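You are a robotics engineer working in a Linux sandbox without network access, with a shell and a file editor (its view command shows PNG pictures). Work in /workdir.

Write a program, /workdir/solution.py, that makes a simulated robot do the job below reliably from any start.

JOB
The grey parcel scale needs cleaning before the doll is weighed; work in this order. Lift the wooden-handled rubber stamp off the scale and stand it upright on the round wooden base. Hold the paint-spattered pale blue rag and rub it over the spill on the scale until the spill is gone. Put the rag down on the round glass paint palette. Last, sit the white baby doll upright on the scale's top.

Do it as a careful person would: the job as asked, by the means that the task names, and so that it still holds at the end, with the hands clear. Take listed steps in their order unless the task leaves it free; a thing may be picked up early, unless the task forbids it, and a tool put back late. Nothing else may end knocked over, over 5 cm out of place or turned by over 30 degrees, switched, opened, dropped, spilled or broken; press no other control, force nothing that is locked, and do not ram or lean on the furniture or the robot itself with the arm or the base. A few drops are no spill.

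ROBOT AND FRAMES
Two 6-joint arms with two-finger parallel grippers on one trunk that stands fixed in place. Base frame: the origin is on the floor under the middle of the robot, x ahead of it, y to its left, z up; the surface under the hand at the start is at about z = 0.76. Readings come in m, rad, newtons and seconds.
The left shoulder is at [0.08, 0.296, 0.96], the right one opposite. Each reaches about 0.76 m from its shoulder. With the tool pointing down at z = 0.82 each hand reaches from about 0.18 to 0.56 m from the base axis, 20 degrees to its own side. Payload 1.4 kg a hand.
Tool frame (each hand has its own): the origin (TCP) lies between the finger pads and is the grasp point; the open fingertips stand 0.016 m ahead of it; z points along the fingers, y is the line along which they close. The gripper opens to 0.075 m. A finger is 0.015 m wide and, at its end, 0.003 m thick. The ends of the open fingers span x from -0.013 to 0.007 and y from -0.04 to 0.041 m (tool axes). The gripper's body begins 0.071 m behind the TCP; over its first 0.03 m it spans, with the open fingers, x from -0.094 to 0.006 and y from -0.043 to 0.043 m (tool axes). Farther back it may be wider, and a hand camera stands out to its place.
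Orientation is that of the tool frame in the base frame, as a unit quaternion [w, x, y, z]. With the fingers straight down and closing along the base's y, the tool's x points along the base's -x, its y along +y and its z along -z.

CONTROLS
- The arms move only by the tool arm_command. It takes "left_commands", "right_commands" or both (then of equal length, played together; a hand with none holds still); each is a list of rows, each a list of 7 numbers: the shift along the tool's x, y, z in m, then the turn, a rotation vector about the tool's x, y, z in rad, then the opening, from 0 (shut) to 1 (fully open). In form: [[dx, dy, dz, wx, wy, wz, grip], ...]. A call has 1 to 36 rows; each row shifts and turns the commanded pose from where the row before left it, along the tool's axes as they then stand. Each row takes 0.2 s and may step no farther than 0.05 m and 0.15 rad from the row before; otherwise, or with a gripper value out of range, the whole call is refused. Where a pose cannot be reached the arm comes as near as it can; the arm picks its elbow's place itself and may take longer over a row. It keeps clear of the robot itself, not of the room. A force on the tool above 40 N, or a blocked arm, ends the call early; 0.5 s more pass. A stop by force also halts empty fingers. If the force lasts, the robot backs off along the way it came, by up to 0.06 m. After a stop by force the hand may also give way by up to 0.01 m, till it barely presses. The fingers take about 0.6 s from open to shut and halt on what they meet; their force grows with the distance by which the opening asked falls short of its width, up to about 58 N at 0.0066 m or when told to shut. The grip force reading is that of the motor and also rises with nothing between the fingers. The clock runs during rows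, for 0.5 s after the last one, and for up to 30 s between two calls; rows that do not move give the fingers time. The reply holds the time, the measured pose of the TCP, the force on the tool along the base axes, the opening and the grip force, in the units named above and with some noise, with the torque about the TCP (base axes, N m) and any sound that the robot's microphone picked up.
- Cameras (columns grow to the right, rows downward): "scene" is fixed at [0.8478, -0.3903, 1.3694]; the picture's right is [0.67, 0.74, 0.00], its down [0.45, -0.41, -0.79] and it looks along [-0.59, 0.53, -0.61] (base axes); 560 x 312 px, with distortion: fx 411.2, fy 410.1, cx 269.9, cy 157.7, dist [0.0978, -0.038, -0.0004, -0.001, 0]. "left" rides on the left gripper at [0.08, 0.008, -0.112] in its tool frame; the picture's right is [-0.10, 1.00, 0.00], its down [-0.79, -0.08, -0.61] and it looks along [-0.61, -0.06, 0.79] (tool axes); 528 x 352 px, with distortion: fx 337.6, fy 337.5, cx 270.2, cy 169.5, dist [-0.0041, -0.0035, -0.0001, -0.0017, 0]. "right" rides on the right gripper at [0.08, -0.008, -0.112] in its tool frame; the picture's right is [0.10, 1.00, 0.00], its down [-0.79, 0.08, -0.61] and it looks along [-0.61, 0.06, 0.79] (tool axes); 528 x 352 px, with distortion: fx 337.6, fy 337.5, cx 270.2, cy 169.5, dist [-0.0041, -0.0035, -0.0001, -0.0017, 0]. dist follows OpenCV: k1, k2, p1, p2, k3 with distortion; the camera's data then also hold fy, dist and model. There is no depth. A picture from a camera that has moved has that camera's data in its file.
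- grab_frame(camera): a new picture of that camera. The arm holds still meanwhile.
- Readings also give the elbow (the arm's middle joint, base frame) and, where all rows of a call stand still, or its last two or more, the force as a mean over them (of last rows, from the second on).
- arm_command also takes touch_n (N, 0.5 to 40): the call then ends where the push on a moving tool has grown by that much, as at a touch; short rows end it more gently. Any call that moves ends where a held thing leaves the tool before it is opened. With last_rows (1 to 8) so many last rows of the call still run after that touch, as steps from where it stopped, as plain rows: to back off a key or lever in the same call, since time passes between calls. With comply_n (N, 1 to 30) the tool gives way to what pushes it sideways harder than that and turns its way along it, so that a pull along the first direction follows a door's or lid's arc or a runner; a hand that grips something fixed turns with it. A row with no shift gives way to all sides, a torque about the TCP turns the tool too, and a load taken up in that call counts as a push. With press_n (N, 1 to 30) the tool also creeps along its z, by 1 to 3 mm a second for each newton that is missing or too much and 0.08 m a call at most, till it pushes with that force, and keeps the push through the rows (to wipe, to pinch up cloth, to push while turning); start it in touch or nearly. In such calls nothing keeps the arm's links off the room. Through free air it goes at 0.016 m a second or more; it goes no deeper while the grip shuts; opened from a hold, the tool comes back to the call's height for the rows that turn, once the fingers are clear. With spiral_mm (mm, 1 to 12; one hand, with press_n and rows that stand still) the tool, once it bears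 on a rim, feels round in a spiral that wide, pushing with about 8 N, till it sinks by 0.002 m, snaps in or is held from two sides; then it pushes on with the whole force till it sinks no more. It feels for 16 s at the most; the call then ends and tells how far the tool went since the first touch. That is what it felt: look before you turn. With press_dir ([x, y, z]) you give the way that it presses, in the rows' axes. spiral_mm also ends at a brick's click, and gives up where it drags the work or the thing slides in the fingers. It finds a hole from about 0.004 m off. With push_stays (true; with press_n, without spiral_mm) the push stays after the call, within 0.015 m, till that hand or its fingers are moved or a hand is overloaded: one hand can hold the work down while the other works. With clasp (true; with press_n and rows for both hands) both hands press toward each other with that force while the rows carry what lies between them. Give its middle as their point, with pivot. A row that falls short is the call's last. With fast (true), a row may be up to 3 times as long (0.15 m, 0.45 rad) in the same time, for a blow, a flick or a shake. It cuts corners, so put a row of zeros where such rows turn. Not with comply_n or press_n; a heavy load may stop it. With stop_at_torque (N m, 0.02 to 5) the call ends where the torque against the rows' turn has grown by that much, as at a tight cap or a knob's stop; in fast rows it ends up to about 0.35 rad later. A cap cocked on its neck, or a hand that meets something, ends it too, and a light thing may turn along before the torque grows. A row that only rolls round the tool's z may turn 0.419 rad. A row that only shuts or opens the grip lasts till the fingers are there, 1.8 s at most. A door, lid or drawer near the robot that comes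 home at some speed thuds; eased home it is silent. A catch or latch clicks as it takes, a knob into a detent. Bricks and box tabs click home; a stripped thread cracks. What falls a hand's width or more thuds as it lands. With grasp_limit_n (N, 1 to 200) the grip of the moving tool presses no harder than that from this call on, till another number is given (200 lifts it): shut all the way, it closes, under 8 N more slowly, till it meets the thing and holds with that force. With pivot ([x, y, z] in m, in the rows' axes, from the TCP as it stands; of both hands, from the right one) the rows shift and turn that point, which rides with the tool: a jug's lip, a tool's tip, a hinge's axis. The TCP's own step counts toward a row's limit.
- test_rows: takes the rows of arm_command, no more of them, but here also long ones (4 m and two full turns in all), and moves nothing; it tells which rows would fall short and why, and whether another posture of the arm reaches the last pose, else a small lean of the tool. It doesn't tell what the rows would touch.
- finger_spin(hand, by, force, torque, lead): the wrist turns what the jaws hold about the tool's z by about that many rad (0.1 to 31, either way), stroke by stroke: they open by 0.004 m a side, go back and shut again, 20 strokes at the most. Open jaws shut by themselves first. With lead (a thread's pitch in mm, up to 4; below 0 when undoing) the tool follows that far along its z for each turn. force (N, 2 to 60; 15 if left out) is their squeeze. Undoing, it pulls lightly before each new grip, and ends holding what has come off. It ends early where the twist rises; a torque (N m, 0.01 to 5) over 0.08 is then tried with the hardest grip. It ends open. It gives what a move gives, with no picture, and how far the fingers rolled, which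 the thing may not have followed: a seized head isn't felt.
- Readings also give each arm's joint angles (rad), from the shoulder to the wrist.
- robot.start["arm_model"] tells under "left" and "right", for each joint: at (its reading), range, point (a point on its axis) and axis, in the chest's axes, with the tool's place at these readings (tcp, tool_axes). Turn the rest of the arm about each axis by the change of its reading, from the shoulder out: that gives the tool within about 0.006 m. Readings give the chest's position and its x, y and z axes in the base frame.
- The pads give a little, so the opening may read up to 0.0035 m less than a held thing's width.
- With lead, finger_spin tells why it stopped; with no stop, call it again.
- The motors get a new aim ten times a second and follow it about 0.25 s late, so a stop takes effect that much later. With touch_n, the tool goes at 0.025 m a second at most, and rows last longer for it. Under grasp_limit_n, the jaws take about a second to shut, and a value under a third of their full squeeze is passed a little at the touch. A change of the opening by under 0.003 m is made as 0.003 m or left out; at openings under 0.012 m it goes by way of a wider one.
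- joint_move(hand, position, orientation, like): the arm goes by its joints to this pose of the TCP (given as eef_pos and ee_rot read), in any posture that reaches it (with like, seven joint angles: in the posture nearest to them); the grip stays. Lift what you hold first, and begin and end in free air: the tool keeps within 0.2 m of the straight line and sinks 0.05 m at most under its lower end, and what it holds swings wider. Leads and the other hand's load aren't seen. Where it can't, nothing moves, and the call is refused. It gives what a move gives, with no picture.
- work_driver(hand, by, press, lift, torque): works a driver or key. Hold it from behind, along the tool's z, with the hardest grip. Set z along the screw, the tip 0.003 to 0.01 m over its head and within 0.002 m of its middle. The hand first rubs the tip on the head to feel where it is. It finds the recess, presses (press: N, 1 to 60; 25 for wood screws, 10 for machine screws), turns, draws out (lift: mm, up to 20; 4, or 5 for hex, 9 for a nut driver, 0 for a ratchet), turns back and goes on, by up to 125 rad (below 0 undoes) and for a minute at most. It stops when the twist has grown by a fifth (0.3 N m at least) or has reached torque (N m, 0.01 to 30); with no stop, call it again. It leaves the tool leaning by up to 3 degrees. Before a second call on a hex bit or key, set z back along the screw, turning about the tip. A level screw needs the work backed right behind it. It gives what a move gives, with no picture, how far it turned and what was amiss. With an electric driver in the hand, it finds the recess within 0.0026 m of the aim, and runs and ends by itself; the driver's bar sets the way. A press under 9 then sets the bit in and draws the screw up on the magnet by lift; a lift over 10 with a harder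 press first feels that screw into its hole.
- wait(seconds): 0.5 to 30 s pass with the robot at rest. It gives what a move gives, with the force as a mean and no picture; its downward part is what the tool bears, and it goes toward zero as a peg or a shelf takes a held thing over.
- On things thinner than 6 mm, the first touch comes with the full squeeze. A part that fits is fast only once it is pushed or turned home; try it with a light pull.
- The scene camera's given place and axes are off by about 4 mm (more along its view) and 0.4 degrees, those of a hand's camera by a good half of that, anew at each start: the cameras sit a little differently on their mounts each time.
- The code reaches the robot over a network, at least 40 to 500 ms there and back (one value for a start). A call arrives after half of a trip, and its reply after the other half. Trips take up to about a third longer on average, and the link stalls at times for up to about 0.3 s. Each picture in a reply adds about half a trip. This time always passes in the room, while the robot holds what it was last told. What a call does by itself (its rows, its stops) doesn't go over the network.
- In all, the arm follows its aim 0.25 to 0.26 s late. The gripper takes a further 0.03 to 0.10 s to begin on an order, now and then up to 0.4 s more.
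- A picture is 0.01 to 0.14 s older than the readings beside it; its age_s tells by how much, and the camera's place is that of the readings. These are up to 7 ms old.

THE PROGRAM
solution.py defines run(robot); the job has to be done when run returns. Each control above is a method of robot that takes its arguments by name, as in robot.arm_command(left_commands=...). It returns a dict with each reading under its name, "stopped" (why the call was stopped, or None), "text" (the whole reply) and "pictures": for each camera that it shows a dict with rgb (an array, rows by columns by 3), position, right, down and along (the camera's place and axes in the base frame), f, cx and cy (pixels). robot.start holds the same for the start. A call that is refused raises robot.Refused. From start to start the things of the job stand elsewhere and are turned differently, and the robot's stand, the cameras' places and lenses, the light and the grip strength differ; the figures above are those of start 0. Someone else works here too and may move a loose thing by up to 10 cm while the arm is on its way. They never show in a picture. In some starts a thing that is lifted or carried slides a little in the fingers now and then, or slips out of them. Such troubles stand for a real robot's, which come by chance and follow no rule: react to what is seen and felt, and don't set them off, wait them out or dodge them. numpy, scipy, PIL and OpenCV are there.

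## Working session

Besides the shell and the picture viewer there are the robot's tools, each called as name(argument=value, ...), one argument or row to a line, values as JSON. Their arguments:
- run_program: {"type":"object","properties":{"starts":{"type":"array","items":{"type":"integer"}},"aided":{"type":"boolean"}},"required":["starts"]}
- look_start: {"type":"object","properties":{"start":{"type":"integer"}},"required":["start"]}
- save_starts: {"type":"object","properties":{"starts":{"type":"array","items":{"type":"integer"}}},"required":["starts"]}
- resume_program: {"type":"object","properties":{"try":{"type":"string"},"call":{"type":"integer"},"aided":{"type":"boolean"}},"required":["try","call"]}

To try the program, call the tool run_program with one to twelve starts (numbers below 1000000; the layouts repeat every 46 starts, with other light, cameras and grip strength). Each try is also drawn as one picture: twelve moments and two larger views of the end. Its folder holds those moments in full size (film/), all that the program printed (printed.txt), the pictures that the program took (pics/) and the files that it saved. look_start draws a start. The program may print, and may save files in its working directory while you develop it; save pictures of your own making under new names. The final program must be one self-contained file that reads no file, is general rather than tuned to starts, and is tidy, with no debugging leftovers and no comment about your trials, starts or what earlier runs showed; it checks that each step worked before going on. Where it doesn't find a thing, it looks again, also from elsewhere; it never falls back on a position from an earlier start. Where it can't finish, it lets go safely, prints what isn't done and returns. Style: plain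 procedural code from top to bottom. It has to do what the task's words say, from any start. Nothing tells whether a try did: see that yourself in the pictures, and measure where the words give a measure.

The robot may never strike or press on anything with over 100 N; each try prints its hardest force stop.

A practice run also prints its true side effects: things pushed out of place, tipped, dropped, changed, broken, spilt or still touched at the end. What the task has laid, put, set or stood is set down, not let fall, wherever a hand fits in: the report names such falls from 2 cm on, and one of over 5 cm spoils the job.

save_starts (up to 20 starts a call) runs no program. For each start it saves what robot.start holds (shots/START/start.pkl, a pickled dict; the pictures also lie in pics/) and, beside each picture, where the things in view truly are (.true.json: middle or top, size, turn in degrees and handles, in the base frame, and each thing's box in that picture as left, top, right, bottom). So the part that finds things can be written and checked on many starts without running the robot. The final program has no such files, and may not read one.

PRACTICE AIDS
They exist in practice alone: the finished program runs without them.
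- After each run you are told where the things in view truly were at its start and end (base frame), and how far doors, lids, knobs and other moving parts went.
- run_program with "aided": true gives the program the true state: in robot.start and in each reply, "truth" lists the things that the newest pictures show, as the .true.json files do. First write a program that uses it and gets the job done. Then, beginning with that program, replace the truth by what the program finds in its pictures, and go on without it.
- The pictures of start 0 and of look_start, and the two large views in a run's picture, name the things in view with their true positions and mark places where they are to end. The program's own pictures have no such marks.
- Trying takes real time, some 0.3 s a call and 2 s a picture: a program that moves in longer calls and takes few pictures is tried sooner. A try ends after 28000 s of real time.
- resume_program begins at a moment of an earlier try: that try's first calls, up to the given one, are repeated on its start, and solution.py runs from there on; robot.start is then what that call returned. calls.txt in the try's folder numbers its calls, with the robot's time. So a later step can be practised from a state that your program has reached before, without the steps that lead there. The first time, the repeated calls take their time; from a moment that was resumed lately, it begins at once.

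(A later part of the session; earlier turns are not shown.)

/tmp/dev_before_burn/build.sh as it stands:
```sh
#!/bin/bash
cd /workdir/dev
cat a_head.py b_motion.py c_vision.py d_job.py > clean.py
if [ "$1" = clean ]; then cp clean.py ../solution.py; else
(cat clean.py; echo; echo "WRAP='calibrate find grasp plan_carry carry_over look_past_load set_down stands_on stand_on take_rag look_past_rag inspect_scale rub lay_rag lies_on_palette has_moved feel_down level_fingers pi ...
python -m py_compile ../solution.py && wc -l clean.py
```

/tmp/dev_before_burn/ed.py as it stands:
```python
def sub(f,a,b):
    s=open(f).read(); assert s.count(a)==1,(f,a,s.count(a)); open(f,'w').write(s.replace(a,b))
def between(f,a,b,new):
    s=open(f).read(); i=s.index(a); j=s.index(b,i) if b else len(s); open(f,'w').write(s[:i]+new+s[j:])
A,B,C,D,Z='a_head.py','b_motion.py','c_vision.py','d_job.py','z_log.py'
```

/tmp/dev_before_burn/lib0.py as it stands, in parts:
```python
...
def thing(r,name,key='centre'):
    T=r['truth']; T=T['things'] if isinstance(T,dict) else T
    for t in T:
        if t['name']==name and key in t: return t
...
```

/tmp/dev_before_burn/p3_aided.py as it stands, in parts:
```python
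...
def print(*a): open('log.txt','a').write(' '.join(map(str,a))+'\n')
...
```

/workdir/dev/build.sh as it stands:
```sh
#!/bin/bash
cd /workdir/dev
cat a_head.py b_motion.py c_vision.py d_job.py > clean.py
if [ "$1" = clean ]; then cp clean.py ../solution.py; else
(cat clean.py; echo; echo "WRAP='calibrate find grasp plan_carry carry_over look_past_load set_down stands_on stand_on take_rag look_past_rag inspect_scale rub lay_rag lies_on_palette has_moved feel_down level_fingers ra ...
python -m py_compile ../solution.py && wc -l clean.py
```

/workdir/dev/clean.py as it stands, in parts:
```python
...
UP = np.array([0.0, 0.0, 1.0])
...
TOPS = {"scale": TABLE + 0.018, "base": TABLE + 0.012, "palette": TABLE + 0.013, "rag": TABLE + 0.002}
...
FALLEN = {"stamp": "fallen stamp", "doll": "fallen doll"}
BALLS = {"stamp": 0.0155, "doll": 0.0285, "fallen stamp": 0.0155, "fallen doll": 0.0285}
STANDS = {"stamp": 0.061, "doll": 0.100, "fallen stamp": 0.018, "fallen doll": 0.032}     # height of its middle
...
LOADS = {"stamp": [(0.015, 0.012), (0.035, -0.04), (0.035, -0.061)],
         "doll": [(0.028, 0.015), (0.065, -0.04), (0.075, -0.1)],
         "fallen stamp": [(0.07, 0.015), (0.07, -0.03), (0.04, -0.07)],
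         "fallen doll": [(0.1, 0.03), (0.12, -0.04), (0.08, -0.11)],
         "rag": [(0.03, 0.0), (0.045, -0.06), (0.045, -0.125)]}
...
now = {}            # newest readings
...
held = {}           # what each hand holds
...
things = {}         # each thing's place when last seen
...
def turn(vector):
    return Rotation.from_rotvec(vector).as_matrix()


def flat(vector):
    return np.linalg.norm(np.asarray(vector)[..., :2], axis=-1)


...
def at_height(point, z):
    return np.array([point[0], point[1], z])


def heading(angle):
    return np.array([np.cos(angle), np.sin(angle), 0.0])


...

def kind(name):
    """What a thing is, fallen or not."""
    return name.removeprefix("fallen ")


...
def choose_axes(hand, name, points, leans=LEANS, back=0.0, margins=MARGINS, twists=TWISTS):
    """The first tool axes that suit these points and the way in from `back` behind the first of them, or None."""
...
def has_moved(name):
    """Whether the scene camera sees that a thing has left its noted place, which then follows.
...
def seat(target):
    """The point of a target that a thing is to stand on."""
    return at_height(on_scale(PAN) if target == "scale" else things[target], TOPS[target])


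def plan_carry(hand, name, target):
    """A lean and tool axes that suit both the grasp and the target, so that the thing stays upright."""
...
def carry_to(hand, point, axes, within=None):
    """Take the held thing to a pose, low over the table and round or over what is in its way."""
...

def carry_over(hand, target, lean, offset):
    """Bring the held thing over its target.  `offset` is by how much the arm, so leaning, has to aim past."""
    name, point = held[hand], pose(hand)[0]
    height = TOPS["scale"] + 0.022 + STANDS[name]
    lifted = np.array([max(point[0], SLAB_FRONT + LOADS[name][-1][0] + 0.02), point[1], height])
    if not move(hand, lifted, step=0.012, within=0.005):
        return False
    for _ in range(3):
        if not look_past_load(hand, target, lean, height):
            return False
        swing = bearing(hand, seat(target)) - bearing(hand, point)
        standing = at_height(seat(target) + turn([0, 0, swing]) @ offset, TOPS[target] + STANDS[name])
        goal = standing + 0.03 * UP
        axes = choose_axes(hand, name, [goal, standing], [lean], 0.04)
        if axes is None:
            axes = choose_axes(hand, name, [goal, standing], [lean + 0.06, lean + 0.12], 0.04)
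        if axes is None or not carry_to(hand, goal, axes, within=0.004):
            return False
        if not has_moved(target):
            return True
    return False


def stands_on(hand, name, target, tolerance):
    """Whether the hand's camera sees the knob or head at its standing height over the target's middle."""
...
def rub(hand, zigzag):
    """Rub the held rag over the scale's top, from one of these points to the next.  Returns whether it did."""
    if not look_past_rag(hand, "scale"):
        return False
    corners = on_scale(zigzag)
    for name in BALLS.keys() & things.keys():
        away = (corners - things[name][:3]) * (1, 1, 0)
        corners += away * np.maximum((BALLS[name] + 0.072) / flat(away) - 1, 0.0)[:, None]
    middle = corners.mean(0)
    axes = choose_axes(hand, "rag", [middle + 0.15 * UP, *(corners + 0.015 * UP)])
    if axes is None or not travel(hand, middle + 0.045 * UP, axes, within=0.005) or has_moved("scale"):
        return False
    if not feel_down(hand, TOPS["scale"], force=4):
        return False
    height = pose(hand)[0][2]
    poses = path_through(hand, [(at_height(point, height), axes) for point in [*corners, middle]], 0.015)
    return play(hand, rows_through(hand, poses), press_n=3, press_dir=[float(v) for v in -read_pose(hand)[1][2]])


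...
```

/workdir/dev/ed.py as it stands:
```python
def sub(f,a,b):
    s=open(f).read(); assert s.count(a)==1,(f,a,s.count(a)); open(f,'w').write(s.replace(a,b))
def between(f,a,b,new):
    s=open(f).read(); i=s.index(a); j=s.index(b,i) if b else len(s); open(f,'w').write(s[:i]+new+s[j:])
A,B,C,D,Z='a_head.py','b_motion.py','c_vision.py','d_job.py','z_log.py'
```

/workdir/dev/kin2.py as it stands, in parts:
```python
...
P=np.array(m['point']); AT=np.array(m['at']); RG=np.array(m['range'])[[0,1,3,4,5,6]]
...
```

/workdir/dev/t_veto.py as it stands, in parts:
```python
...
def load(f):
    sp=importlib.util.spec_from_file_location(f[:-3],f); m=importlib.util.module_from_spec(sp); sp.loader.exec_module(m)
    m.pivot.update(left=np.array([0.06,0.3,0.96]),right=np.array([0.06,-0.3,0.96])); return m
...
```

```bash
cd /workdir/dev; python - <<'E'
from ed import *
sub(A,'''def kind(name):''','''def keep_off(points, name, distance):
    """These points, pushed out till they are at least so far from a thing."""
    away = (points - things[name][:3]) * (1, 1, 0)
    return points + away * np.maximum(distance / flat(away) - 1, 0.0)[..., None]


def kind(name):''')
sub(D,'''        away = (corners - things[name][:3]) * (1, 1, 0)
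        corners += away * np.maximum((BALLS[name] + 0.072) / flat(away) - 1, 0.0)[:, None]
''','''        corners = keep_off(corners, name, BALLS[name] + 0.072)
''')
sub(D,'''def carry_over(hand, target, lean, offset):''','''def plan_setting(hand, target, lean, offset):
    """The tool's pose over a target, clear of the other tall thing, from which to set the held one down; or None."""
    name = held[hand]
    aim = at_height(seat(target) + offset, TOPS[target] + STANDS[name])
    standing = aim
    for other in FALLEN.keys() & things.keys() - {name}:
        standing = keep_off(standing, other, LOADS[name][-1][0] + LOADS[other][-1][0] + 0.012)
    goal = standing + 0.03 * UP
    for leans in ([lean], [lean + 0.06, lean + 0.12]):
        axes = choose_axes(hand, name, [goal, standing], leans, 0.04)
        if axes is not None and flat(standing - aim) < 0.03:
            return goal, axes
    return None


def carry_over(hand, target, lean, offset):''')
between(D,'''        standing = at_height(seat(target) + turn([0, 0, swing]) @ offset''','''        if not has_moved(target):
            return True
    return False


def stands_on''','''        goal = plan_setting(hand, target, lean, turn([0, 0, swing]) @ offset)
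        if not goal or not carry_to(hand, *goal, within=0.004):
            return False
''')
E
./build.sh clean; awk 'length>120' clean.py; grep -n "def plan_setting" -A36 clean.py
cat > t_set.py <<'E'
import sys
exec(open('t_plan4.py').read().split("def setup")[0])
import pickle
L=list(pickle.load(open('layouts.pkl','rb')).values())
_ko=keep_off
def job(k):
    global keep_off
    rng=np.random.default_rng(k); l=L[rng.integers(len(L))]
    base,doll=l['display base'][:2].copy(),l['doll head'][:2].copy()
    for _ in range(200):
        b=base+rng.uniform(0,0.1)*heading(rng.uniform(0,7))[:2]
        if 0.095<flat(b-doll)<0.16 and b[0]>0.22 and flat(b-l['parcel scale'][:2])>0.16: break
    else: return None
    things.clear(); held.clear(); now['right_opening']=0.075
    things.update(scale=np.array([*l['parcel scale'][:2],0.778,0]),base=np.array([*b,0.772,0]),doll=np.array([*doll,0.856,0]),stamp=np.array([*l['rubber stamp'][:2],0.839,0]))
    lean,axes=plan_carry('right','stamp','base')
    if axes is None: return flat(b-doll),0,0,0
    held['right']='stamp'; now['right_opening']=0.03; off=np.append(rng.normal(0,0.006,2),0)
    keep_off=lambda p,*a:p; old=plan_setting('right','base',lean,off) is not None
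    keep_off=_ko; new=plan_setting('right','base',lean,off) is not None
    return flat(b-doll),1,old,new
if __name__=='__main__':
    with mp.Pool(2) as P: R=np.array([r for r in P.map(job,range(1500)) if r],float)
    for lo,hi in((0.095,0.105),(0.105,0.115),(0.115,0.125),(0.125,0.14),(0.14,0.16)):
        m=(R[:,0]>=lo)&(R[:,0]<hi); print(lo,hi,m.sum(),R[m,1:].mean(0).round(2))
E
time python t_set.py
```

```text
1249 clean.pyTraceback (most recent call last):
  File "<stdin>", line 2, in <module>
  File "/workdir/dev/ed.py", line 2, in sub
    s=open(f).read(); assert s.count(a)==1,(f,a,s.count(a)); open(f,'w').write(s.replace(a,b))
                             ^^^^^^^^^^^^^
AssertionError: ('a_head.py', 'def kind(name):', 0)
Traceback (most recent call last):
  File "/workdir/dev/t_set.py", line 5, in <module>
    _ko=keep_off
        ^^^^^^^^
NameError: name 'keep_off' is not defined

real	0m0.507s
user	0m0.342s
sys	0m0.101s
```

```bash
cd /workdir/dev; python - <<'E'
from ed import *
sub(B,'''def kind(name):''','''def keep_off(points, name, distance):
    """These points, pushed out till they are at least so far from a thing."""
    away = (points - things[name][:3]) * (1, 1, 0)
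    return points + away * np.maximum(distance / flat(away) - 1, 0.0)[..., None]


def kind(name):''')
sub(D,'''        away = (corners - things[name][:3]) * (1, 1, 0)
        corners += away * np.maximum((BALLS[name] + 0.072) / flat(away) - 1, 0.0)[:, None]
''','''        corners = keep_off(corners, name, BALLS[name] + 0.072)
''')
sub(D,'''def carry_over(hand, target, lean, offset):''','''def plan_setting(hand, target, lean, offset):
    """The tool's pose over a target, clear of the other tall thing, from which to set the held one down; or None."""
    name = held[hand]
    standing = aim = at_height(seat(target) + offset, TOPS[target] + STANDS[name])
    for other in FALLEN.keys() & things.keys() - {name}:
        standing = keep_off(standing, other, LOADS[name][-1][0] + LOADS[other][-1][0] + 0.012)
    goal = standing + 0.03 * UP
    for leans in ([lean], [lean + 0.06, lean + 0.12]):
        axes = choose_axes(hand, name, [goal, standing], leans, 0.04)
        if axes is not None and flat(standing - aim) < 0.03:
            return goal, axes
    return None


def carry_over(hand, target, lean, offset):''')
between(D,'''        standing = at_height(seat(target) + turn([0, 0, swing]) @ offset''','''        if not has_moved(target):
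            return True
    return False


def stands_on''','''        goal = plan_setting(hand, target, lean, turn([0, 0, swing]) @ offset)
        if not goal or not carry_to(hand, *goal, within=0.004):
            return False
''')
E
./build.sh clean; awk 'length>120' clean.py; grep -n "def plan_setting" -A36 clean.py; time python t_set.py
```

```text
1264 clean.py
926:def plan_setting(hand, target, lean, offset):
927-    """The tool's pose over a target, clear of the other tall thing, from which to set the held one down; or None."""
928-    name = held[hand]
929-    standing = aim = at_height(seat(target) + offset, TOPS[target] + STANDS[name])
930-    for other in FALLEN.keys() & things.keys() - {name}:
931-        standing = keep_off(standing, other, LOADS[name][-1][0] + LOADS[other][-1][0] + 0.012)
932-    goal = standing + 0.03 * UP
933-    for leans in ([lean], [lean + 0.06, lean + 0.12]):
934-        axes = choose_axes(hand, name, [goal, standing], leans, 0.04)
935-        if axes is not None and flat(standing - aim) < 0.03:
936-            return goal, axes
937-    return None
938-
939-
940-def carry_over(hand, target, lean, offset):
941-    """Bring the held thing over its target.  `offset` is by how much the arm, so leaning, has to aim past."""
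942-    name, point = held[hand], pose(hand)[0]
943-    height = TOPS["scale"] + 0.022 + STANDS[name]
944-    lifted = np.array([max(point[0], SLAB_FRONT + LOADS[name][-1][0] + 0.02), point[1], height])
945-    if not move(hand, lifted, step=0.012, within=0.005):
946-        return False
947-    for _ in range(3):
948-        if not look_past_load(hand, target, lean, height):
949-            return False
950-        swing = bearing(hand, seat(target)) - bearing(hand, point)
951-        goal = plan_setting(hand, target, lean, turn([0, 0, swing]) @ offset)
952-        if not goal or not carry_to(hand, *goal, within=0.004):
953-            return False
954-        if not has_moved(target):
955-            return True
956-    return False
957-
958-
959-def stands_on(hand, name, target, tolerance):
960-    """Whether the hand's camera sees the knob or head at its standing height over the target's middle."""
961-    view = find(target, hand)
962-    return bool(view) and spot(view, name, seat(target), 0.06) and flat(things[name][:3] - seat(target)) < tolerance
0.095 0.105 13 [0.92 0.   0.92]
0.105 0.115 51 [1.   0.16 0.96]
0.115 0.125 66 [1.   0.68 1.  ]
0.125 0.14 205 [1. 1. 1.]
0.14 0.16 645 [1. 1. 1.]
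real	0m6.835s
user	0m12.921s
sys	0m0.036s
```

```bash
cd /workdir/dev; python - <<'E'
from ed import *
between(D,'''    for other in FALLEN.keys() & things.keys() - {name}:''','''def carry_over(''','''    for other in BALLS.keys() & things.keys() - {name}:
        standing = keep_off(standing, other, LOADS[name][-1][0] + LOADS[other][-1][0] + 0.012)
    if flat(standing - aim) > 0.025:
        return None
    over = standing + 0.03 * UP
    for leans in ([lean], [lean + 0.06, lean + 0.12]):
        axes = choose_axes(hand, name, [over, standing], leans, 0.04)
        if axes is not None:
            return over, axes
    return None


''')
E
./build.sh clean; awk 'length>120' clean.py; python t_set.py; python -c "print([s%46 for s in (9061,9107,9153,9102,9111,9143,9126,9122,9118,9114,9138,9147)])"; python -m pyflakes ../solution.py 2>/dev/null
```

```text
1266 clean.py
0.095 0.105 13 [0.92 0.   0.62]
0.105 0.115 51 [1.   0.16 0.96]
0.115 0.125 66 [1.   0.68 1.  ]
0.125 0.14 205 [1. 1. 1.]
0.14 0.16 645 [1. 1. 1.]
[45, 45, 45, 40, 3, 35, 18, 14, 10, 6, 30, 39]
```

run_program(
  starts=[9061,9107,9153,9102,9111,9143,9126,9122,9118,9113,9139,9147],
)

```text
start 9061: the program ran to its end; ended at 326 s after 200 calls; force stops 0; side effects: none; picture: runs/072_start9061/film.png
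truly, at the start (base frame, m): rubber stamp middle [0.367, 0.127, 0.817], turned -78.0 degrees; display base top [0.459, -0.159, 0.771], turned 162.0 degrees; paint rag middle [0.253, 0.358, 0.761], its own corners [[0.143, 0.451, 0.761], [0.158, 0.254, 0.761], [0.356, 0.268, 0.761], [0.341, 0.465, 0.761]], 100% lying open; glass lid palette middle [0.492, 0.321, 0.768], turned -102.0 degrees; baby doll middle [0.327, -0.177, 0.795], turned -46.0 degrees; parcel scale pan top [0.298, 0.12, 0.778], turned -90.0 degrees; doll head middle [0.328, -0.176, 0.86], turned to -0.0 degrees (shut 0.0, open 90.0); doll left arm middle [0.316, -0.139, 0.805], turned to -0.0 degrees (shut 0.0, open 60.0); doll left leg middle [0.332, -0.137, 0.771], turned to -0.0 degrees (shut 0.0, open 80.0); parcel scale tare button middle [0.194, 0.065, 0.779], slid to -0.0 (shut 0.0, open 0.002); doll right arm middle [0.364, -0.189, 0.805], turned to -0.0 degrees (shut 0.0, open 60.0); parcel scale middle [0.28, 0.12, 0.769], turned -90.0 degrees; doll right leg middle [0.367, -0.174, 0.771], turned to 0.0 degrees (shut 0.0, open 80.0); display base middle [0.459, -0.159, 0.766], turned 162.0 degrees; moss bag middle [0.529, 0.09, 0.77]; glue trimming middle [0.602, 0.188, 0.761], its own corners [[0.588, 0.2, 0.761], [0.603, 0.182, 0.761], [0.614, 0.18, 0.761], [0.616, 0.187, 0.761]], 100% lying open
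truly, at the end (base frame, m): rubber stamp middle [0.456, -0.168, 0.811], turned -80.0 degrees; display base top [0.459, -0.159, 0.771], turned 162.0 degrees; paint rag middle [0.481, 0.339, 0.787], its own corners [[0.475, 0.342, 0.776], [0.457, 0.317, 0.775], [0.525, 0.384, 0.77], [0.523, 0.405, 0.763]], 21% lying open; glass lid palette middle [0.492, 0.321, 0.768], turned -102.0 degrees; baby doll middle [0.3, 0.123, 0.813], turned -7.0 degrees; silicone finger cap middle [0.448, 0.507, 0.767], turned 161.0 degrees; silicone finger cap middle [0.5, 0.523, 0.767], turned -137.0 degrees; doll left arm middle [0.268, 0.145, 0.823], turned to -0.0 degrees (shut 0.0, open 60.0); doll head middle [0.301, 0.125, 0.878], turned to -0.3 degrees (shut 0.0, open 90.0); doll left leg middle [0.279, 0.157, 0.789], turned to 0.0 degrees (shut 0.0, open 80.0); doll right arm middle [0.337, 0.137, 0.823], turned to -0.0 degrees (shut 0.0, open 60.0); doll right leg middle [0.329, 0.151, 0.789], turned to 0.0 degrees (shut 0.0, open 80.0); silicone finger cap middle [0.53, 0.601, 0.767], turned -161.0 degrees; parcel scale middle [0.28, 0.12, 0.769], turned -90.0 degrees; display base middle [0.459, -0.159, 0.766], turned 162.0 degrees; glue gun trigger middle [0.563, 0.649, 0.777], turned to -0.0 degrees (shut 0.0, open 17.0)
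truly, parts that move: doll head turns from 0 (shut) to 90 (open) degrees: -0 at the start, -0.3 to -0 on the way, -0.3 at the end; doll left arm turns from 0 (shut) to 60 (open) degrees: -0 at the start, -0 to -0 on the way, -0 at the end; doll left leg turns from 0 (shut) to 80 (open) degrees: -0 at the start, -0 to -0 on the way, 0 at the end; parcel scale tare button slides from 0 (shut) to 2 (open) mm: -0 at the start, -0 to -0 on the way, -0 at the end; doll right arm turns from 0 (shut) to 60 (open) degrees: -0 at the start, -0 to -0 on the way, -0 at the end; doll right leg turns from 0 (shut) to 80 (open) degrees: 0 at the start, 0 to 0 on the way, 0 at the end; glue gun trigger turns from 0 (shut) to 17 (open) degrees: -0 at the start, -0 to -0 on the way, -0 at the end
Done: find the things
Done: stand the stamp on the wooden base
Done: wipe the spill off the scale
Done: put the rag on the palette
Done: sit the doll on the scale

start 9107: the program ran to its end; ended at 290 s after 187 calls; force stops 0; side effects: none; picture: runs/072_start9107/film.png
truly, at the start (base frame, m): rubber stamp middle [0.367, 0.127, 0.817], turned -78.0 degrees; display base top [0.459, -0.159, 0.771], turned 162.0 degrees; paint rag middle [0.253, 0.358, 0.761], its own corners [[0.143, 0.451, 0.761], [0.158, 0.254, 0.761], [0.356, 0.268, 0.761], [0.341, 0.465, 0.761]], 100% lying open; glass lid palette middle [0.492, 0.321, 0.768], turned -102.0 degrees; baby doll middle [0.327, -0.177, 0.795], turned -46.0 degrees; parcel scale pan top [0.298, 0.12, 0.778], turned -90.0 degrees; doll head middle [0.328, -0.176, 0.86], turned to 0.0 degrees (shut 0.0, open 90.0); doll left arm middle [0.316, -0.139, 0.805], turned to -0.0 degrees (shut 0.0, open 60.0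); doll left leg middle [0.332, -0.137, 0.771], turned to -0.0 degrees (shut 0.0, open 80.0); doll right arm middle [0.364, -0.189, 0.805], turned to -0.0 degrees (shut 0.0, open 60.0); doll right leg middle [0.367, -0.174, 0.771], turned to 0.0 degrees (shut 0.0, open 80.0); display base middle [0.459, -0.159, 0.766], turned 162.0 degrees; parcel scale tare button middle [0.194, 0.065, 0.779], slid to -0.0 (shut 0.0, open 0.002); parcel scale middle [0.28, 0.12, 0.769], turned -90.0 degrees; moss bag middle [0.529, 0.09, 0.77]; silicone finger cap middle [0.448, 0.507, 0.767], turned 161.0 degrees
truly, at the end (base frame, m): rubber stamp middle [0.456, -0.166, 0.811], turned -79.0 degrees; display base top [0.459, -0.159, 0.771], turned 162.0 degrees; paint rag middle [0.49, 0.329, 0.787], its own corners [[0.523, 0.333, 0.775], [0.475, 0.264, 0.772], [0.449, 0.303, 0.774], [0.547, 0.405, 0.761]], 24% lying open; glass lid palette middle [0.492, 0.321, 0.768], turned -102.0 degrees; baby doll middle [0.301, 0.119, 0.813], turned -9.0 degrees; parcel scale pan top [0.298, 0.12, 0.778], turned -90.0 degrees; silicone finger cap middle [0.448, 0.507, 0.767], turned 161.0 degrees; doll left arm middle [0.269, 0.142, 0.823], turned to -0.0 degrees (shut 0.0, open 60.0); doll head middle [0.301, 0.121, 0.878], turned to 0.1 degrees (shut 0.0, open 90.0); doll left leg middle [0.281, 0.153, 0.789], turned to 0.0 degrees (shut 0.0, open 80.0); silicone finger cap middle [0.5, 0.523, 0.767], turned -137.0 degrees; doll right arm middle [0.338, 0.131, 0.823], turned to -0.0 degrees (shut 0.0, open 60.0); doll right leg middle [0.331, 0.145, 0.789], turned to 0.0 degrees (shut 0.0, open 80.0); parcel scale middle [0.28, 0.12, 0.769], turned -90.0 degrees; silicone finger cap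 middle [0.53, 0.601, 0.767], turned -161.0 degrees; display base middle [0.459, -0.159, 0.766], turned 162.0 degrees
truly, parts that move: doll head turns from 0 (shut) to 90 (open) degrees: 0 at the start, 0 to 0.1 on the way, 0.1 at the end; doll left arm turns from 0 (shut) to 60 (open) degrees: -0 at the start, -0 to -0 on the way, -0 at the end; doll left leg turns from 0 (shut) to 80 (open) degrees: -0 at the start, -0 to -0 on the way, 0 at the end; doll right arm turns from 0 (shut) to 60 (open) degrees: -0 at the start, -0 to -0 on the way, -0 at the end; doll right leg turns from 0 (shut) to 80 (open) degrees: 0 at the start, 0 to 0 on the way, 0 at the end; parcel scale tare button slides from 0 (shut) to 2 (open) mm: -0 at the start, -0 to -0 on the way, -0 at the end; glue gun trigger turns from 0 (shut) to 17 (open) degrees: -0 at the start, -0 to -0 on the way, -0 at the end
Done: find the things
Done: stand the stamp on the wooden base
Done: wipe the spill off the scale
Done: put the rag on the palette
Done: sit the doll on the scale

start 9153: the program ran to its end; ended at 239 s after 191 calls; force stops 0; side effects: none; picture: runs/072_start9153/film.png
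truly, at the start (base frame, m): rubber stamp middle [0.367, 0.127, 0.817], turned -78.0 degrees; display base top [0.459, -0.159, 0.771], turned 162.0 degrees; paint rag middle [0.253, 0.358, 0.761], its own corners [[0.143, 0.451, 0.761], [0.158, 0.254, 0.761], [0.356, 0.268, 0.761], [0.341, 0.465, 0.761]], 100% lying open; glass lid palette middle [0.492, 0.321, 0.768], turned -102.0 degrees; baby doll middle [0.327, -0.177, 0.795], turned -46.0 degrees; parcel scale pan top [0.298, 0.12, 0.778], turned -90.0 degrees; doll head middle [0.328, -0.176, 0.86], turned to -0.0 degrees (shut 0.0, open 90.0); doll left arm middle [0.316, -0.139, 0.805], turned to -0.0 degrees (shut 0.0, open 60.0); parcel scale tare button middle [0.194, 0.065, 0.779], slid to -0.0 (shut 0.0, open 0.002); doll left leg middle [0.332, -0.137, 0.771], turned to 0.0 degrees (shut 0.0, open 80.0); parcel scale middle [0.28, 0.12, 0.769], turned -90.0 degrees; doll right arm middle [0.364, -0.189, 0.805], turned to -0.0 degrees (shut 0.0, open 60.0); doll right leg middle [0.367, -0.174, 0.771], turned to 0.0 degrees (shut 0.0, open 80.0); display base middle [0.459, -0.159, 0.766], turned 162.0 degrees; moss bag middle [0.529, 0.09, 0.77]; silicone finger cap middle [0.448, 0.507, 0.767], turned 161.0 degrees
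truly, at the end (base frame, m): rubber stamp middle [0.456, -0.159, 0.811], turned -78.0 degrees; display base top [0.459, -0.159, 0.771], turned 162.0 degrees; paint rag middle [0.488, 0.326, 0.788], its own corners [[0.518, 0.358, 0.774], [0.479, 0.292, 0.777], [0.473, 0.291, 0.775], [0.501, 0.354, 0.776]], 24% lying open; glass lid palette middle [0.492, 0.321, 0.768], turned -102.0 degrees; baby doll middle [0.302, 0.119, 0.813], turned -9.0 degrees; silicone finger cap middle [0.448, 0.507, 0.767], turned 161.0 degrees; doll left arm middle [0.27, 0.143, 0.823], turned to -0.0 degrees (shut 0.0, open 60.0); doll head middle [0.302, 0.121, 0.878], turned to -0.4 degrees (shut 0.0, open 90.0); doll left leg middle [0.281, 0.154, 0.789], turned to 0.0 degrees (shut 0.0, open 80.0); silicone finger cap middle [0.5, 0.523, 0.767], turned -137.0 degrees; doll right arm middle [0.339, 0.132, 0.823], turned to -0.0 degrees (shut 0.0, open 60.0); doll right leg middle [0.332, 0.146, 0.789], turned to 0.0 degrees (shut 0.0, open 80.0); parcel scale middle [0.28, 0.12, 0.769], turned -90.0 degrees; silicone finger cap middle [0.53, 0.601, 0.767], turned -161.0 degrees; display base middle [0.459, -0.159, 0.766], turned 162.0 degrees; parcel scale tare button middle [0.194, 0.065, 0.779], slid to -0.0 (shut 0.0, open 0.002)
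truly, parts that move: doll head turns from 0 (shut) to 90 (open) degrees: -0 at the start, -0.4 to -0 on the way, -0.4 at the end; doll left arm turns from 0 (shut) to 60 (open) degrees: -0 at the start, -0 to -0 on the way, -0 at the end; parcel scale tare button slides from 0 (shut) to 2 (open) mm: -0 at the start, -0 to -0 on the way, -0 at the end; doll left leg turns from 0 (shut) to 80 (open) degrees: 0 at the start, 0 to 0 on the way, 0 at the end; doll right arm turns from 0 (shut) to 60 (open) degrees: -0 at the start, -0 to -0 on the way, -0 at the end; doll right leg turns from 0 (shut) to 80 (open) degrees: 0 at the start, 0 to 0 on the way, 0 at the end; glue gun trigger turns from 0 (shut) to 17 (open) degrees: -0 at the start, -0 to -0 on the way, -0 at the end
Done: find the things
Done: stand the stamp on the wooden base
Done: wipe the spill off the scale
Done: put the rag on the palette
Done: sit the doll on the scale

start 9102: the program ran to its end; ended at 246 s after 186 calls; force stops 0; side effects: none; picture: runs/072_start9102/film.png
truly, at the start (base frame, m): rubber stamp middle [0.335, 0.127, 0.817], turned -160.0 degrees; display base top [0.479, -0.129, 0.771], turned -176.0 degrees; paint rag middle [0.253, 0.358, 0.761], its own corners [[0.143, 0.451, 0.761], [0.158, 0.254, 0.761], [0.356, 0.268, 0.761], [0.341, 0.465, 0.761]], 100% lying open; glass lid palette middle [0.501, 0.32, 0.768], turned 174.0 degrees; baby doll middle [0.33, -0.08, 0.795], turned -141.0 degrees; parcel scale pan top [0.298, 0.12, 0.778], turned -90.0 degrees; doll head middle [0.331, -0.082, 0.86], turned to -0.0 degrees (shut 0.0, open 90.0); doll left arm middle [0.368, -0.072, 0.805], turned to -0.0 degrees (shut 0.0, open 60.0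); doll right arm middle [0.315, -0.116, 0.805], turned to -0.0 degrees (shut 0.0, open 60.0); parcel scale tare button middle [0.194, 0.065, 0.779], slid to -0.0 (shut 0.0, open 0.002); parcel scale middle [0.28, 0.12, 0.769], turned -90.0 degrees; doll left leg middle [0.369, -0.088, 0.771], turned to -0.0 degrees (shut 0.0, open 80.0); doll right leg middle [0.33, -0.12, 0.771], turned to -0.0 degrees (shut 0.0, open 80.0); display base middle [0.479, -0.129, 0.766], turned -176.0 degrees; moss bag middle [0.529, 0.09, 0.77]; silicone finger cap middle [0.448, 0.507, 0.767], turned 161.0 degrees
truly, at the end (base frame, m): rubber stamp middle [0.483, -0.131, 0.811], turned 166.0 degrees; display base top [0.479, -0.129, 0.771], turned -176.0 degrees; paint rag middle [0.509, 0.319, 0.789], its own corners [[0.516, 0.362, 0.774], [0.459, 0.263, 0.77], [0.474, 0.325, 0.776], [0.585, 0.357, 0.763]], 23% lying open; glass lid palette middle [0.501, 0.32, 0.768], turned 174.0 degrees; baby doll middle [0.297, 0.119, 0.813], turned -120.0 degrees; parcel scale pan top [0.298, 0.12, 0.778], turned -90.0 degrees; silicone finger cap middle [0.448, 0.507, 0.767], turned 161.0 degrees; doll head middle [0.299, 0.118, 0.878], turned to -0.1 degrees (shut 0.0, open 90.0); doll left arm middle [0.33, 0.14, 0.823], turned to -0.0 degrees (shut 0.0, open 60.0); silicone finger cap middle [0.5, 0.523, 0.767], turned -137.0 degrees; doll left leg middle [0.337, 0.126, 0.789], turned to 0.0 degrees (shut 0.0, open 80.0); parcel scale middle [0.28, 0.12, 0.769], turned -90.0 degrees; doll right arm middle [0.296, 0.08, 0.823], turned to -0.0 degrees (shut 0.0, open 60.0); doll right leg middle [0.311, 0.082, 0.789], turned to 0.0 degrees (shut 0.0, open 80.0); silicone finger cap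 middle [0.53, 0.601, 0.767], turned -161.0 degrees; parcel scale tare button middle [0.194, 0.065, 0.779], slid to -0.0 (shut 0.0, open 0.002)
truly, parts that move: doll head turns from 0 (shut) to 90 (open) degrees: -0 at the start, -0.1 to -0 on the way, -0.1 at the end; doll left arm turns from 0 (shut) to 60 (open) degrees: -0 at the start, -0 to -0 on the way, -0 at the end; doll right arm turns from 0 (shut) to 60 (open) degrees: -0 at the start, -0 to -0 on the way, -0 at the end; parcel scale tare button slides from 0 (shut) to 2 (open) mm: -0 at the start, -0 to -0 on the way, -0 at the end; doll left leg turns from 0 (shut) to 80 (open) degrees: -0 at the start, -0 to -0 on the way, 0 at the end; doll right leg turns from 0 (shut) to 80 (open) degrees: -0 at the start, -0 to -0 on the way, 0 at the end; glue gun trigger turns from 0 (shut) to 17 (open) degrees: -0 at the start, -0 to -0 on the way, -0 at the end; glue gun stand turns from 70 (shut) to 0 (open) degrees: 0 at the start, 0 to 0 on the way, 0 at the end
Done: find the things
Done: stand the stamp on the wooden base
Done: wipe the spill off the scale
Done: put the rag on the palette
Done: sit the doll on the scale

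start 9111: the program ran to its end; ended at 218 s after 190 calls; force stops 0; side effects: none; picture: runs/072_start9111/film.png
truly, at the start (base frame, m): rubber stamp middle [0.346, 0.081, 0.817], turned 130.0 degrees; display base top [0.458, -0.197, 0.771], turned 18.0 degrees; paint rag middle [0.253, 0.308, 0.761], its own corners [[0.143, 0.401, 0.761], [0.158, 0.204, 0.761], [0.356, 0.218, 0.761], [0.341, 0.415, 0.761]], 100% lying open; glass lid palette middle [0.502, 0.33, 0.768], turned -99.0 degrees; baby doll middle [0.303, -0.243, 0.795], turned 2.0 degrees; parcel scale pan top [0.298, 0.07, 0.778], turned -90.0 degrees; doll head middle [0.303, -0.241, 0.86], turned to 0.0 degrees (shut 0.0, open 90.0); doll right arm middle [0.337, -0.224, 0.805], turned to -0.0 degrees (shut 0.0, open 60.0); doll left arm middle [0.268, -0.226, 0.805], turned to -0.0 degrees (shut 0.0, open 60.0); doll right leg middle [0.328, -0.211, 0.771], turned to -0.0 degrees (shut 0.0, open 80.0); parcel scale middle [0.28, 0.07, 0.769], turned -90.0 degrees; doll left leg middle [0.277, -0.213, 0.771], turned to -0.0 degrees (shut 0.0, open 80.0); parcel scale tare button middle [0.194, 0.015, 0.779], slid to -0.0 (shut 0.0, open 0.002); display base middle [0.458, -0.197, 0.766], turned 18.0 degrees; moss bag middle [0.529, 0.04, 0.77]; glue trimming middle [0.602, 0.138, 0.761], its own corners [[0.588, 0.151, 0.761], [0.603, 0.132, 0.761], [0.614, 0.13, 0.761], [0.615, 0.137, 0.761]], 100% lying open
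truly, at the end (base frame, m): rubber stamp middle [0.448, -0.199, 0.811], turned 57.0 degrees; display base top [0.458, -0.197, 0.771], turned 18.0 degrees; paint rag middle [0.5, 0.317, 0.788], its own corners [[0.447, 0.327, 0.773], [0.517, 0.283, 0.774], [0.503, 0.313, 0.776], [0.548, 0.365, 0.772]], 25% lying open; glass lid palette middle [0.502, 0.33, 0.768], turned -99.0 degrees; baby doll middle [0.299, 0.067, 0.813], turned 48.0 degrees; parcel scale pan top [0.298, 0.07, 0.778], turned -90.0 degrees; silicone finger cap middle [0.448, 0.458, 0.767], turned 161.0 degrees; silicone finger cap middle [0.5, 0.473, 0.767], turned -137.0 degrees; silicone finger cap middle [0.53, 0.551, 0.767], turned -161.0 degrees; display base middle [0.458, -0.197, 0.766], turned 18.0 degrees; doll right arm middle [0.308, 0.105, 0.823], turned to -0.0 degrees (shut 0.0, open 60.0); doll right leg middle [0.293, 0.107, 0.789], turned to -0.0 degrees (shut 0.0, open 80.0); glue gun trigger middle [0.563, 0.6, 0.777], turned to -0.0 degrees (shut 0.0, open 17.0); doll head middle [0.297, 0.068, 0.878], turned to -0.3 degrees (shut 0.0, open 90.0); loaded glue stick middle [0.533, 0.687, 0.777], slid to 0.0 (shut 0.0, open 0.11); hot glue gun middle [0.579, 0.592, 0.777], turned -30.0 degrees
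truly, parts that move: doll head turns from 0 (shut) to 90 (open) degrees: 0 at the start, -0.3 to 0 on the way, -0.3 at the end; doll right arm turns from 0 (shut) to 60 (open) degrees: -0 at the start, -0 to -0 on the way, -0 at the end; doll left arm turns from 0 (shut) to 60 (open) degrees: -0 at the start, -0 to -0 on the way, -0 at the end; doll right leg turns from 0 (shut) to 80 (open) degrees: -0 at the start, -0 to -0 on the way, -0 at the end; doll left leg turns from 0 (shut) to 80 (open) degrees: -0 at the start, -0 to -0 on the way, -0 at the end; parcel scale tare button slides from 0 (shut) to 2 (open) mm: -0 at the start, -0 to -0 on the way, -0 at the end; glue gun trigger turns from 0 (shut) to 17 (open) degrees: -0 at the start, -0 to -0 on the way, -0 at the end; loaded glue stick slides from 0 (shut) to 110 (open) mm: 0 at the start, 0 to 0 on the way, 0 at the end
Done: find the things
Done: stand the stamp on the wooden base
Done: wipe the spill off the scale
Done: put the rag on the palette
Done: sit the doll on the scale

start 9143: the program ran to its end; ended at 260 s after 197 calls; force stops 0; side effects: none; picture: runs/072_start9143/film.png
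truly, at the start (base frame, m): rubber stamp middle [0.339, 0.16, 0.817], turned -14.0 degrees; display base top [0.434, 0.002, 0.771], turned -75.0 degrees; paint rag middle [0.253, 0.408, 0.761], its own corners [[0.143, 0.501, 0.761], [0.158, 0.304, 0.761], [0.356, 0.318, 0.761], [0.341, 0.515, 0.761]], 100% lying open; glass lid palette middle [0.478, 0.418, 0.768], turned -105.0 degrees; baby doll middle [0.277, -0.061, 0.795], turned -71.0 degrees; parcel scale pan top [0.298, 0.17, 0.778], turned -90.0 degrees; doll head middle [0.279, -0.06, 0.86], turned to -0.0 degrees (shut 0.0, open 90.0); doll left arm middle [0.283, -0.022, 0.805], turned to -0.0 degrees (shut 0.0, open 60.0); doll left leg middle [0.298, -0.027, 0.771], turned to -0.0 degrees (shut 0.0, open 80.0); doll right arm middle [0.306, -0.088, 0.805], turned to -0.0 degrees (shut 0.0, open 60.0); parcel scale tare button middle [0.194, 0.115, 0.779], slid to -0.0 (shut 0.0, open 0.002); doll right leg middle [0.315, -0.075, 0.771], turned to -0.0 degrees (shut 0.0, open 80.0); parcel scale middle [0.28, 0.17, 0.769], turned -90.0 degrees; display base middle [0.434, 0.002, 0.766], turned -75.0 degrees; silicone finger cap middle [0.448, 0.557, 0.767], turned 161.0 degrees; moss bag middle [0.529, 0.14, 0.77]
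truly, at the end (base frame, m): rubber stamp middle [0.432, -0.006, 0.811], turned 2.0 degrees; display base top [0.434, 0.002, 0.771], turned -75.0 degrees; paint rag middle [0.476, 0.423, 0.786], its own corners [[0.528, 0.438, 0.773], [0.45, 0.433, 0.775], [0.437, 0.366, 0.771], [0.533, 0.454, 0.773]], 25% lying open; glass lid palette middle [0.478, 0.418, 0.768], turned -105.0 degrees; baby doll middle [0.302, 0.172, 0.813], turned -55.0 degrees; parcel scale pan top [0.298, 0.17, 0.778], turned -90.0 degrees; doll left arm middle [0.297, 0.211, 0.823], turned to -0.0 degrees (shut 0.0, open 60.0); doll head middle [0.303, 0.174, 0.878], turned to 0.1 degrees (shut 0.0, open 90.0); doll left leg middle [0.312, 0.211, 0.789], turned to 0.0 degrees (shut 0.0, open 80.0); silicone finger cap middle [0.448, 0.557, 0.767], turned 161.0 degrees; doll right arm middle [0.336, 0.155, 0.823], turned to -0.0 degrees (shut 0.0, open 60.0); parcel scale middle [0.28, 0.17, 0.769], turned -90.0 degrees; doll right leg middle [0.342, 0.17, 0.789], turned to 0.0 degrees (shut 0.0, open 80.0); silicone finger cap middle [0.5, 0.573, 0.767], turned -137.0 degrees; silicone finger cap middle [0.53, 0.651, 0.767], turned -161.0 degrees
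truly, parts that move: doll head turns from 0 (shut) to 90 (open) degrees: -0 at the start, -0 to 0.2 on the way, 0.1 at the end; doll left arm turns from 0 (shut) to 60 (open) degrees: -0 at the start, -0 to -0 on the way, -0 at the end; doll left leg turns from 0 (shut) to 80 (open) degrees: -0 at the start, -0 to -0 on the way, 0 at the end; doll right arm turns from 0 (shut) to 60 (open) degrees: -0 at the start, -0 to -0 on the way, -0 at the end; parcel scale tare button slides from 0 (shut) to 2 (open) mm: -0 at the start, -0 to -0 on the way, -0 at the end; doll right leg turns from 0 (shut) to 80 (open) degrees: -0 at the start, -0 to -0 on the way, 0 at the end; glue gun trigger turns from 0 (shut) to 17 (open) degrees: -0 at the start, -0 to -0 on the way, -0 at the end
Done: find the things
Done: stand the stamp on the wooden base
Done: wipe the spill off the scale
Done: put the rag on the palette
Done: sit the doll on the scale

start 9126: the program ran to its end; ended at 305 s after 200 calls; force stops 0; side effects: none; picture: runs/072_start9126/film.png
truly, at the start (base frame, m): rubber stamp middle [0.347, 0.159, 0.817], turned -106.0 degrees; display base top [0.516, -0.058, 0.771], turned -72.0 degrees; paint rag middle [0.253, 0.408, 0.761], its own corners [[0.143, 0.501, 0.761], [0.158, 0.304, 0.761], [0.356, 0.318, 0.761], [0.341, 0.515, 0.761]], 100% lying open; glass lid palette middle [0.491, 0.389, 0.768], turned 122.0 degrees; baby doll middle [0.377, -0.168, 0.795], turned -44.0 degrees; parcel scale pan top [0.298, 0.17, 0.778], turned -90.0 degrees; doll left arm middle [0.365, -0.131, 0.805], turned to -0.0 degrees (shut 0.0, open 60.0); doll head middle [0.378, -0.167, 0.86], turned to -0.0 degrees (shut 0.0, open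 90.0); parcel scale middle [0.28, 0.17, 0.769], turned -90.0 degrees; doll left leg middle [0.38, -0.128, 0.771], turned to -0.0 degrees (shut 0.0, open 80.0); doll right arm middle [0.415, -0.179, 0.805], turned to -0.0 degrees (shut 0.0, open 60.0); doll right leg middle [0.417, -0.164, 0.771], turned to -0.0 degrees (shut 0.0, open 80.0); silicone finger cap middle [0.448, 0.557, 0.767], turned 161.0 degrees; glue trimming middle [0.602, 0.238, 0.761], its own corners [[0.588, 0.25, 0.761], [0.603, 0.232, 0.761], [0.614, 0.23, 0.761], [0.616, 0.237, 0.761]], 100% lying open; display base middle [0.516, -0.058, 0.766], turned -72.0 degrees; silicone finger cap middle [0.5, 0.573, 0.767], turned -137.0 degrees
truly, at the end (base frame, m): rubber stamp middle [0.509, -0.064, 0.811], turned -167.0 degrees; paint rag middle [0.488, 0.389, 0.786], its own corners [[0.541, 0.413, 0.773], [0.458, 0.386, 0.775], [0.457, 0.404, 0.775], [0.528, 0.427, 0.773]], 22% lying open; glass lid palette middle [0.491, 0.389, 0.768], turned 122.0 degrees; baby doll middle [0.3, 0.178, 0.813], turned -4.0 degrees; doll head middle [0.3, 0.18, 0.878], turned to -0.6 degrees (shut 0.0, open 90.0); doll left arm middle [0.266, 0.199, 0.823], turned to -0.0 degrees (shut 0.0, open 60.0); doll left leg middle [0.277, 0.211, 0.789], turned to 0.0 degrees (shut 0.0, open 80.0); doll right arm middle [0.336, 0.194, 0.823], turned to -0.0 degrees (shut 0.0, open 60.0); doll right leg middle [0.327, 0.207, 0.789], turned to 0.0 degrees (shut 0.0, open 80.0); silicone finger cap middle [0.448, 0.557, 0.767], turned 161.0 degrees; parcel scale middle [0.28, 0.17, 0.769], turned -90.0 degrees; silicone finger cap middle [0.5, 0.573, 0.767], turned -137.0 degrees; silicone finger cap middle [0.53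, 0.651, 0.767], turned -161.0 degrees
truly, parts that move: doll left arm turns from 0 (shut) to 60 (open) degrees: -0 at the start, -0 to -0 on the way, -0 at the end; doll head turns from 0 (shut) to 90 (open) degrees: -0 at the start, -0.6 to 0.1 on the way, -0.6 at the end; doll left leg turns from 0 (shut) to 80 (open) degrees: -0 at the start, -0 to -0 on the way, 0 at the end; doll right arm turns from 0 (shut) to 60 (open) degrees: -0 at the start, -0 to -0 on the way, -0 at the end; doll right leg turns from 0 (shut) to 80 (open) degrees: -0 at the start, -0 to -0 on the way, 0 at the end; parcel scale tare button slides from 0 (shut) to 2 (open) mm: -0 at the start, -0 to -0 on the way, -0 at the end; glue gun trigger turns from 0 (shut) to 17 (open) degrees: -0 at the start, -0 to -0 on the way, -0 at the end
Done: find the things
Done: stand the stamp on the wooden base
Done: wipe the spill off the scale
Done: put the rag on the palette
Done: sit the doll on the scale

start 9122: the program ran to its end; ended at 263 s after 181 calls; force stops 0; side effects: none; picture: runs/072_start9122/film.png
truly, at the start (base frame, m): rubber stamp middle [0.335, 0.109, 0.817], turned -86.0 degrees; display base top [0.545, -0.071, 0.771], turned -89.0 degrees; paint rag middle [0.253, 0.358, 0.761], its own corners [[0.143, 0.451, 0.761], [0.158, 0.254, 0.761], [0.356, 0.268, 0.761], [0.341, 0.465, 0.761]], 100% lying open; glass lid palette middle [0.467, 0.365, 0.768], turned 172.0 degrees; baby doll middle [0.211, -0.113, 0.795], turned -76.0 degrees; parcel scale pan top [0.298, 0.12, 0.778], turned -90.0 degrees; doll head middle [0.213, -0.113, 0.86], turned to 0.0 degrees (shut 0.0, open 90.0); doll left arm middle [0.22, -0.075, 0.805],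 turned to -0.0 degrees (shut 0.0, open 60.0); doll left leg middle [0.235, -0.081, 0.771], turned to -0.0 degrees (shut 0.0, open 80.0); doll right arm middle [0.237, -0.142, 0.805], turned to -0.0 degrees (shut 0.0, open 60.0); parcel scale tare button middle [0.194, 0.065, 0.779], slid to -0.0 (shut 0.0, open 0.002); doll right leg middle [0.247, -0.13, 0.771], turned to 0.0 degrees (shut 0.0, open 80.0); parcel scale middle [0.28, 0.12, 0.769], turned -90.0 degrees; silicone finger cap middle [0.448, 0.507, 0.767], turned 161.0 degrees; moss bag middle [0.529, 0.09, 0.77]; display base middle [0.545, -0.071, 0.766], turned -89.0 degrees
truly, at the end (base frame, m): rubber stamp middle [0.541, -0.069, 0.811], turned -114.0 degrees; display base top [0.545, -0.071, 0.771], turned -88.0 degrees; paint rag middle [0.459, 0.372, 0.787], its own corners [[0.511, 0.384, 0.774], [0.445, 0.34, 0.777], [0.417, 0.388, 0.773], [0.507, 0.406, 0.775]], 24% lying open; glass lid palette middle [0.467, 0.365, 0.768], turned 172.0 degrees; baby doll middle [0.299, 0.115, 0.813], turned -65.0 degrees; silicone finger cap middle [0.448, 0.507, 0.767], turned 161.0 degrees; doll left arm middle [0.301, 0.154, 0.823], turned to -0.0 degrees (shut 0.0, open 60.0); doll head middle [0.301, 0.115, 0.878], turned to -0.0 degrees (shut 0.0, open 90.0); doll left leg middle [0.316, 0.151, 0.789], turned to 0.0 degrees (shut 0.0, open 80.0); silicone finger cap middle [0.5, 0.523, 0.767], turned -137.0 degrees; parcel scale middle [0.28, 0.12, 0.769], turned -90.0 degrees; doll right arm middle [0.33, 0.091, 0.823], turned to -0.0 degrees (shut 0.0, open 60.0); doll right leg middle [0.338, 0.104, 0.789], turned to 0.0 degrees (shut 0.0, open 80.0); silicone finger cap middle [0.53, 0.601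, 0.767], turned -161.0 degrees; parcel scale tare button middle [0.194, 0.065, 0.779], slid to -0.0 (shut 0.0, open 0.002); glue gun trigger middle [0.563, 0.649, 0.777], turned to -0.0 degrees (shut 0.0, open 17.0)
truly, parts that move: doll head turns from 0 (shut) to 90 (open) degrees: 0 at the start, 0 to 0 on the way, -0 at the end; doll left arm turns from 0 (shut) to 60 (open) degrees: -0 at the start, -0 to -0 on the way, -0 at the end; doll left leg turns from 0 (shut) to 80 (open) degrees: -0 at the start, -0 to -0 on the way, 0 at the end; doll right arm turns from 0 (shut) to 60 (open) degrees: -0 at the start, -0 to -0 on the way, -0 at the end; parcel scale tare button slides from 0 (shut) to 2 (open) mm: -0 at the start, -0 to -0 on the way, -0 at the end; doll right leg turns from 0 (shut) to 80 (open) degrees: 0 at the start, 0 to 0 on the way, 0 at the end; glue gun trigger turns from 0 (shut) to 17 (open) degrees: -0 at the start, -0 to -0 on the way, -0 at the end; glue gun stand turns from 70 (shut) to 0 (open) degrees: 0 at the start, 0 to 0 on the way, 0 at the end
Done: find the things
Done: stand the stamp on the wooden base
Done: wipe the spill off the scale
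Done: put the rag on the palette
Done: sit the doll on the scale

start 9118: the program ran to its end; ended at 231 s after 188 calls; force stops 0; side effects: none; picture: runs/072_start9118/film.png
truly, at the start (base frame, m): rubber stamp middle [0.359, 0.064, 0.817], turned 43.0 degrees; display base top [0.51, -0.117, 0.771], turned 166.0 degrees; paint rag middle [0.253, 0.308, 0.761], its own corners [[0.143, 0.401, 0.761], [0.158, 0.204, 0.761], [0.356, 0.218, 0.761], [0.341, 0.415, 0.761]], 100% lying open; glass lid palette middle [0.483, 0.3, 0.768], turned 165.0 degrees; baby doll middle [0.314, -0.293, 0.795], turned 46.0 degrees; parcel scale pan top [0.298, 0.07, 0.778], turned -90.0 degrees; doll head middle [0.312, -0.292, 0.86], turned to -0.0 degrees (shut 0.0, open 90.0); parcel scale middle [0.28, 0.07, 0.769], turned -90.0 degrees; doll right arm middle [0.325, -0.255, 0.805], turned to -0.0 degrees (shut 0.0, open 60.0); doll right leg middle [0.309, -0.253, 0.771], turned to -0.0 degrees (shut 0.0, open 80.0); doll left arm middle [0.277, -0.305, 0.805], turned to -0.0 degrees (shut 0.0, open 60.0); doll left leg middle [0.274, -0.29, 0.771], turned to -0.0 degrees (shut 0.0, open 80.0); display base middle [0.51, -0.117, 0.766], turned 166.0 degrees; silicone finger cap middle [0.448, 0.457, 0.767], turned 161.0 degrees; moss bag middle [0.529, 0.04, 0.77]; silicone finger cap middle [0.5, 0.473, 0.767], turned -137.0 degrees
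truly, at the end (base frame, m): rubber stamp middle [0.505, -0.116, 0.811], turned 14.0 degrees; display base top [0.51, -0.117, 0.771], turned 166.0 degrees; paint rag middle [0.483, 0.305, 0.788], its own corners [[0.493, 0.309, 0.777], [0.437, 0.295, 0.774], [0.455, 0.294, 0.779], [0.565, 0.344, 0.77]], 25% lying open; glass lid palette middle [0.483, 0.3, 0.768], turned 165.0 degrees; baby doll middle [0.304, 0.07, 0.813], turned 101.0 degrees; parcel scale pan top [0.298, 0.07, 0.778], turned -90.0 degrees; silicone finger cap middle [0.448, 0.457, 0.767], turned 161.0 degrees; doll right arm middle [0.28, 0.101, 0.823], turned to -0.0 degrees (shut 0.0, open 60.0); silicone finger cap middle [0.5, 0.473, 0.767], turned -137.0 degrees; doll head middle [0.302, 0.07, 0.878], turned to 2.1 degrees (shut 0.0, open 90.0); doll right leg middle [0.269, 0.089, 0.789], turned to 0.0 degrees (shut 0.0, open 80.0); silicone finger cap middle [0.53, 0.551, 0.767], turned -161.0 degrees; parcel scale middle [0.28, 0.07, 0.769], turned -90.0 degrees; glue gun trigger middle [0.563, 0.599, 0.777], turned to -0.0 degrees (shut 0.0, open 17.0); parcel scale tare button middle [0.194, 0.015, 0.779], slid to -0.0 (shut 0.0, open 0.002)
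truly, parts that move: doll head turns from 0 (shut) to 90 (open) degrees: -0 at the start, -0 to 2.1 on the way, 2.1 at the end; doll right arm turns from 0 (shut) to 60 (open) degrees: -0 at the start, -0 to -0 on the way, -0 at the end; doll right leg turns from 0 (shut) to 80 (open) degrees: -0 at the start, -0 to -0 on the way, 0 at the end; doll left arm turns from 0 (shut) to 60 (open) degrees: -0 at the start, -0 to -0 on the way, -0 at the end; doll left leg turns from 0 (shut) to 80 (open) degrees: -0 at the start, -0 to -0 on the way, 0 at the end; parcel scale tare button slides from 0 (shut) to 2 (open) mm: -0 at the start, -0 to -0 on the way, -0 at the end; glue gun trigger turns from 0 (shut) to 17 (open) degrees: -0 at the start, -0 to -0 on the way, -0 at the end
Done: find the things
Done: stand the stamp on the wooden base
Done: wipe the spill off the scale
Done: put the rag on the palette
Done: sit the doll on the scale

start 9113: the program ran to its end; ended at 237 s after 186 calls; force stops 0; side effects: none; picture: runs/072_start9113/film.png
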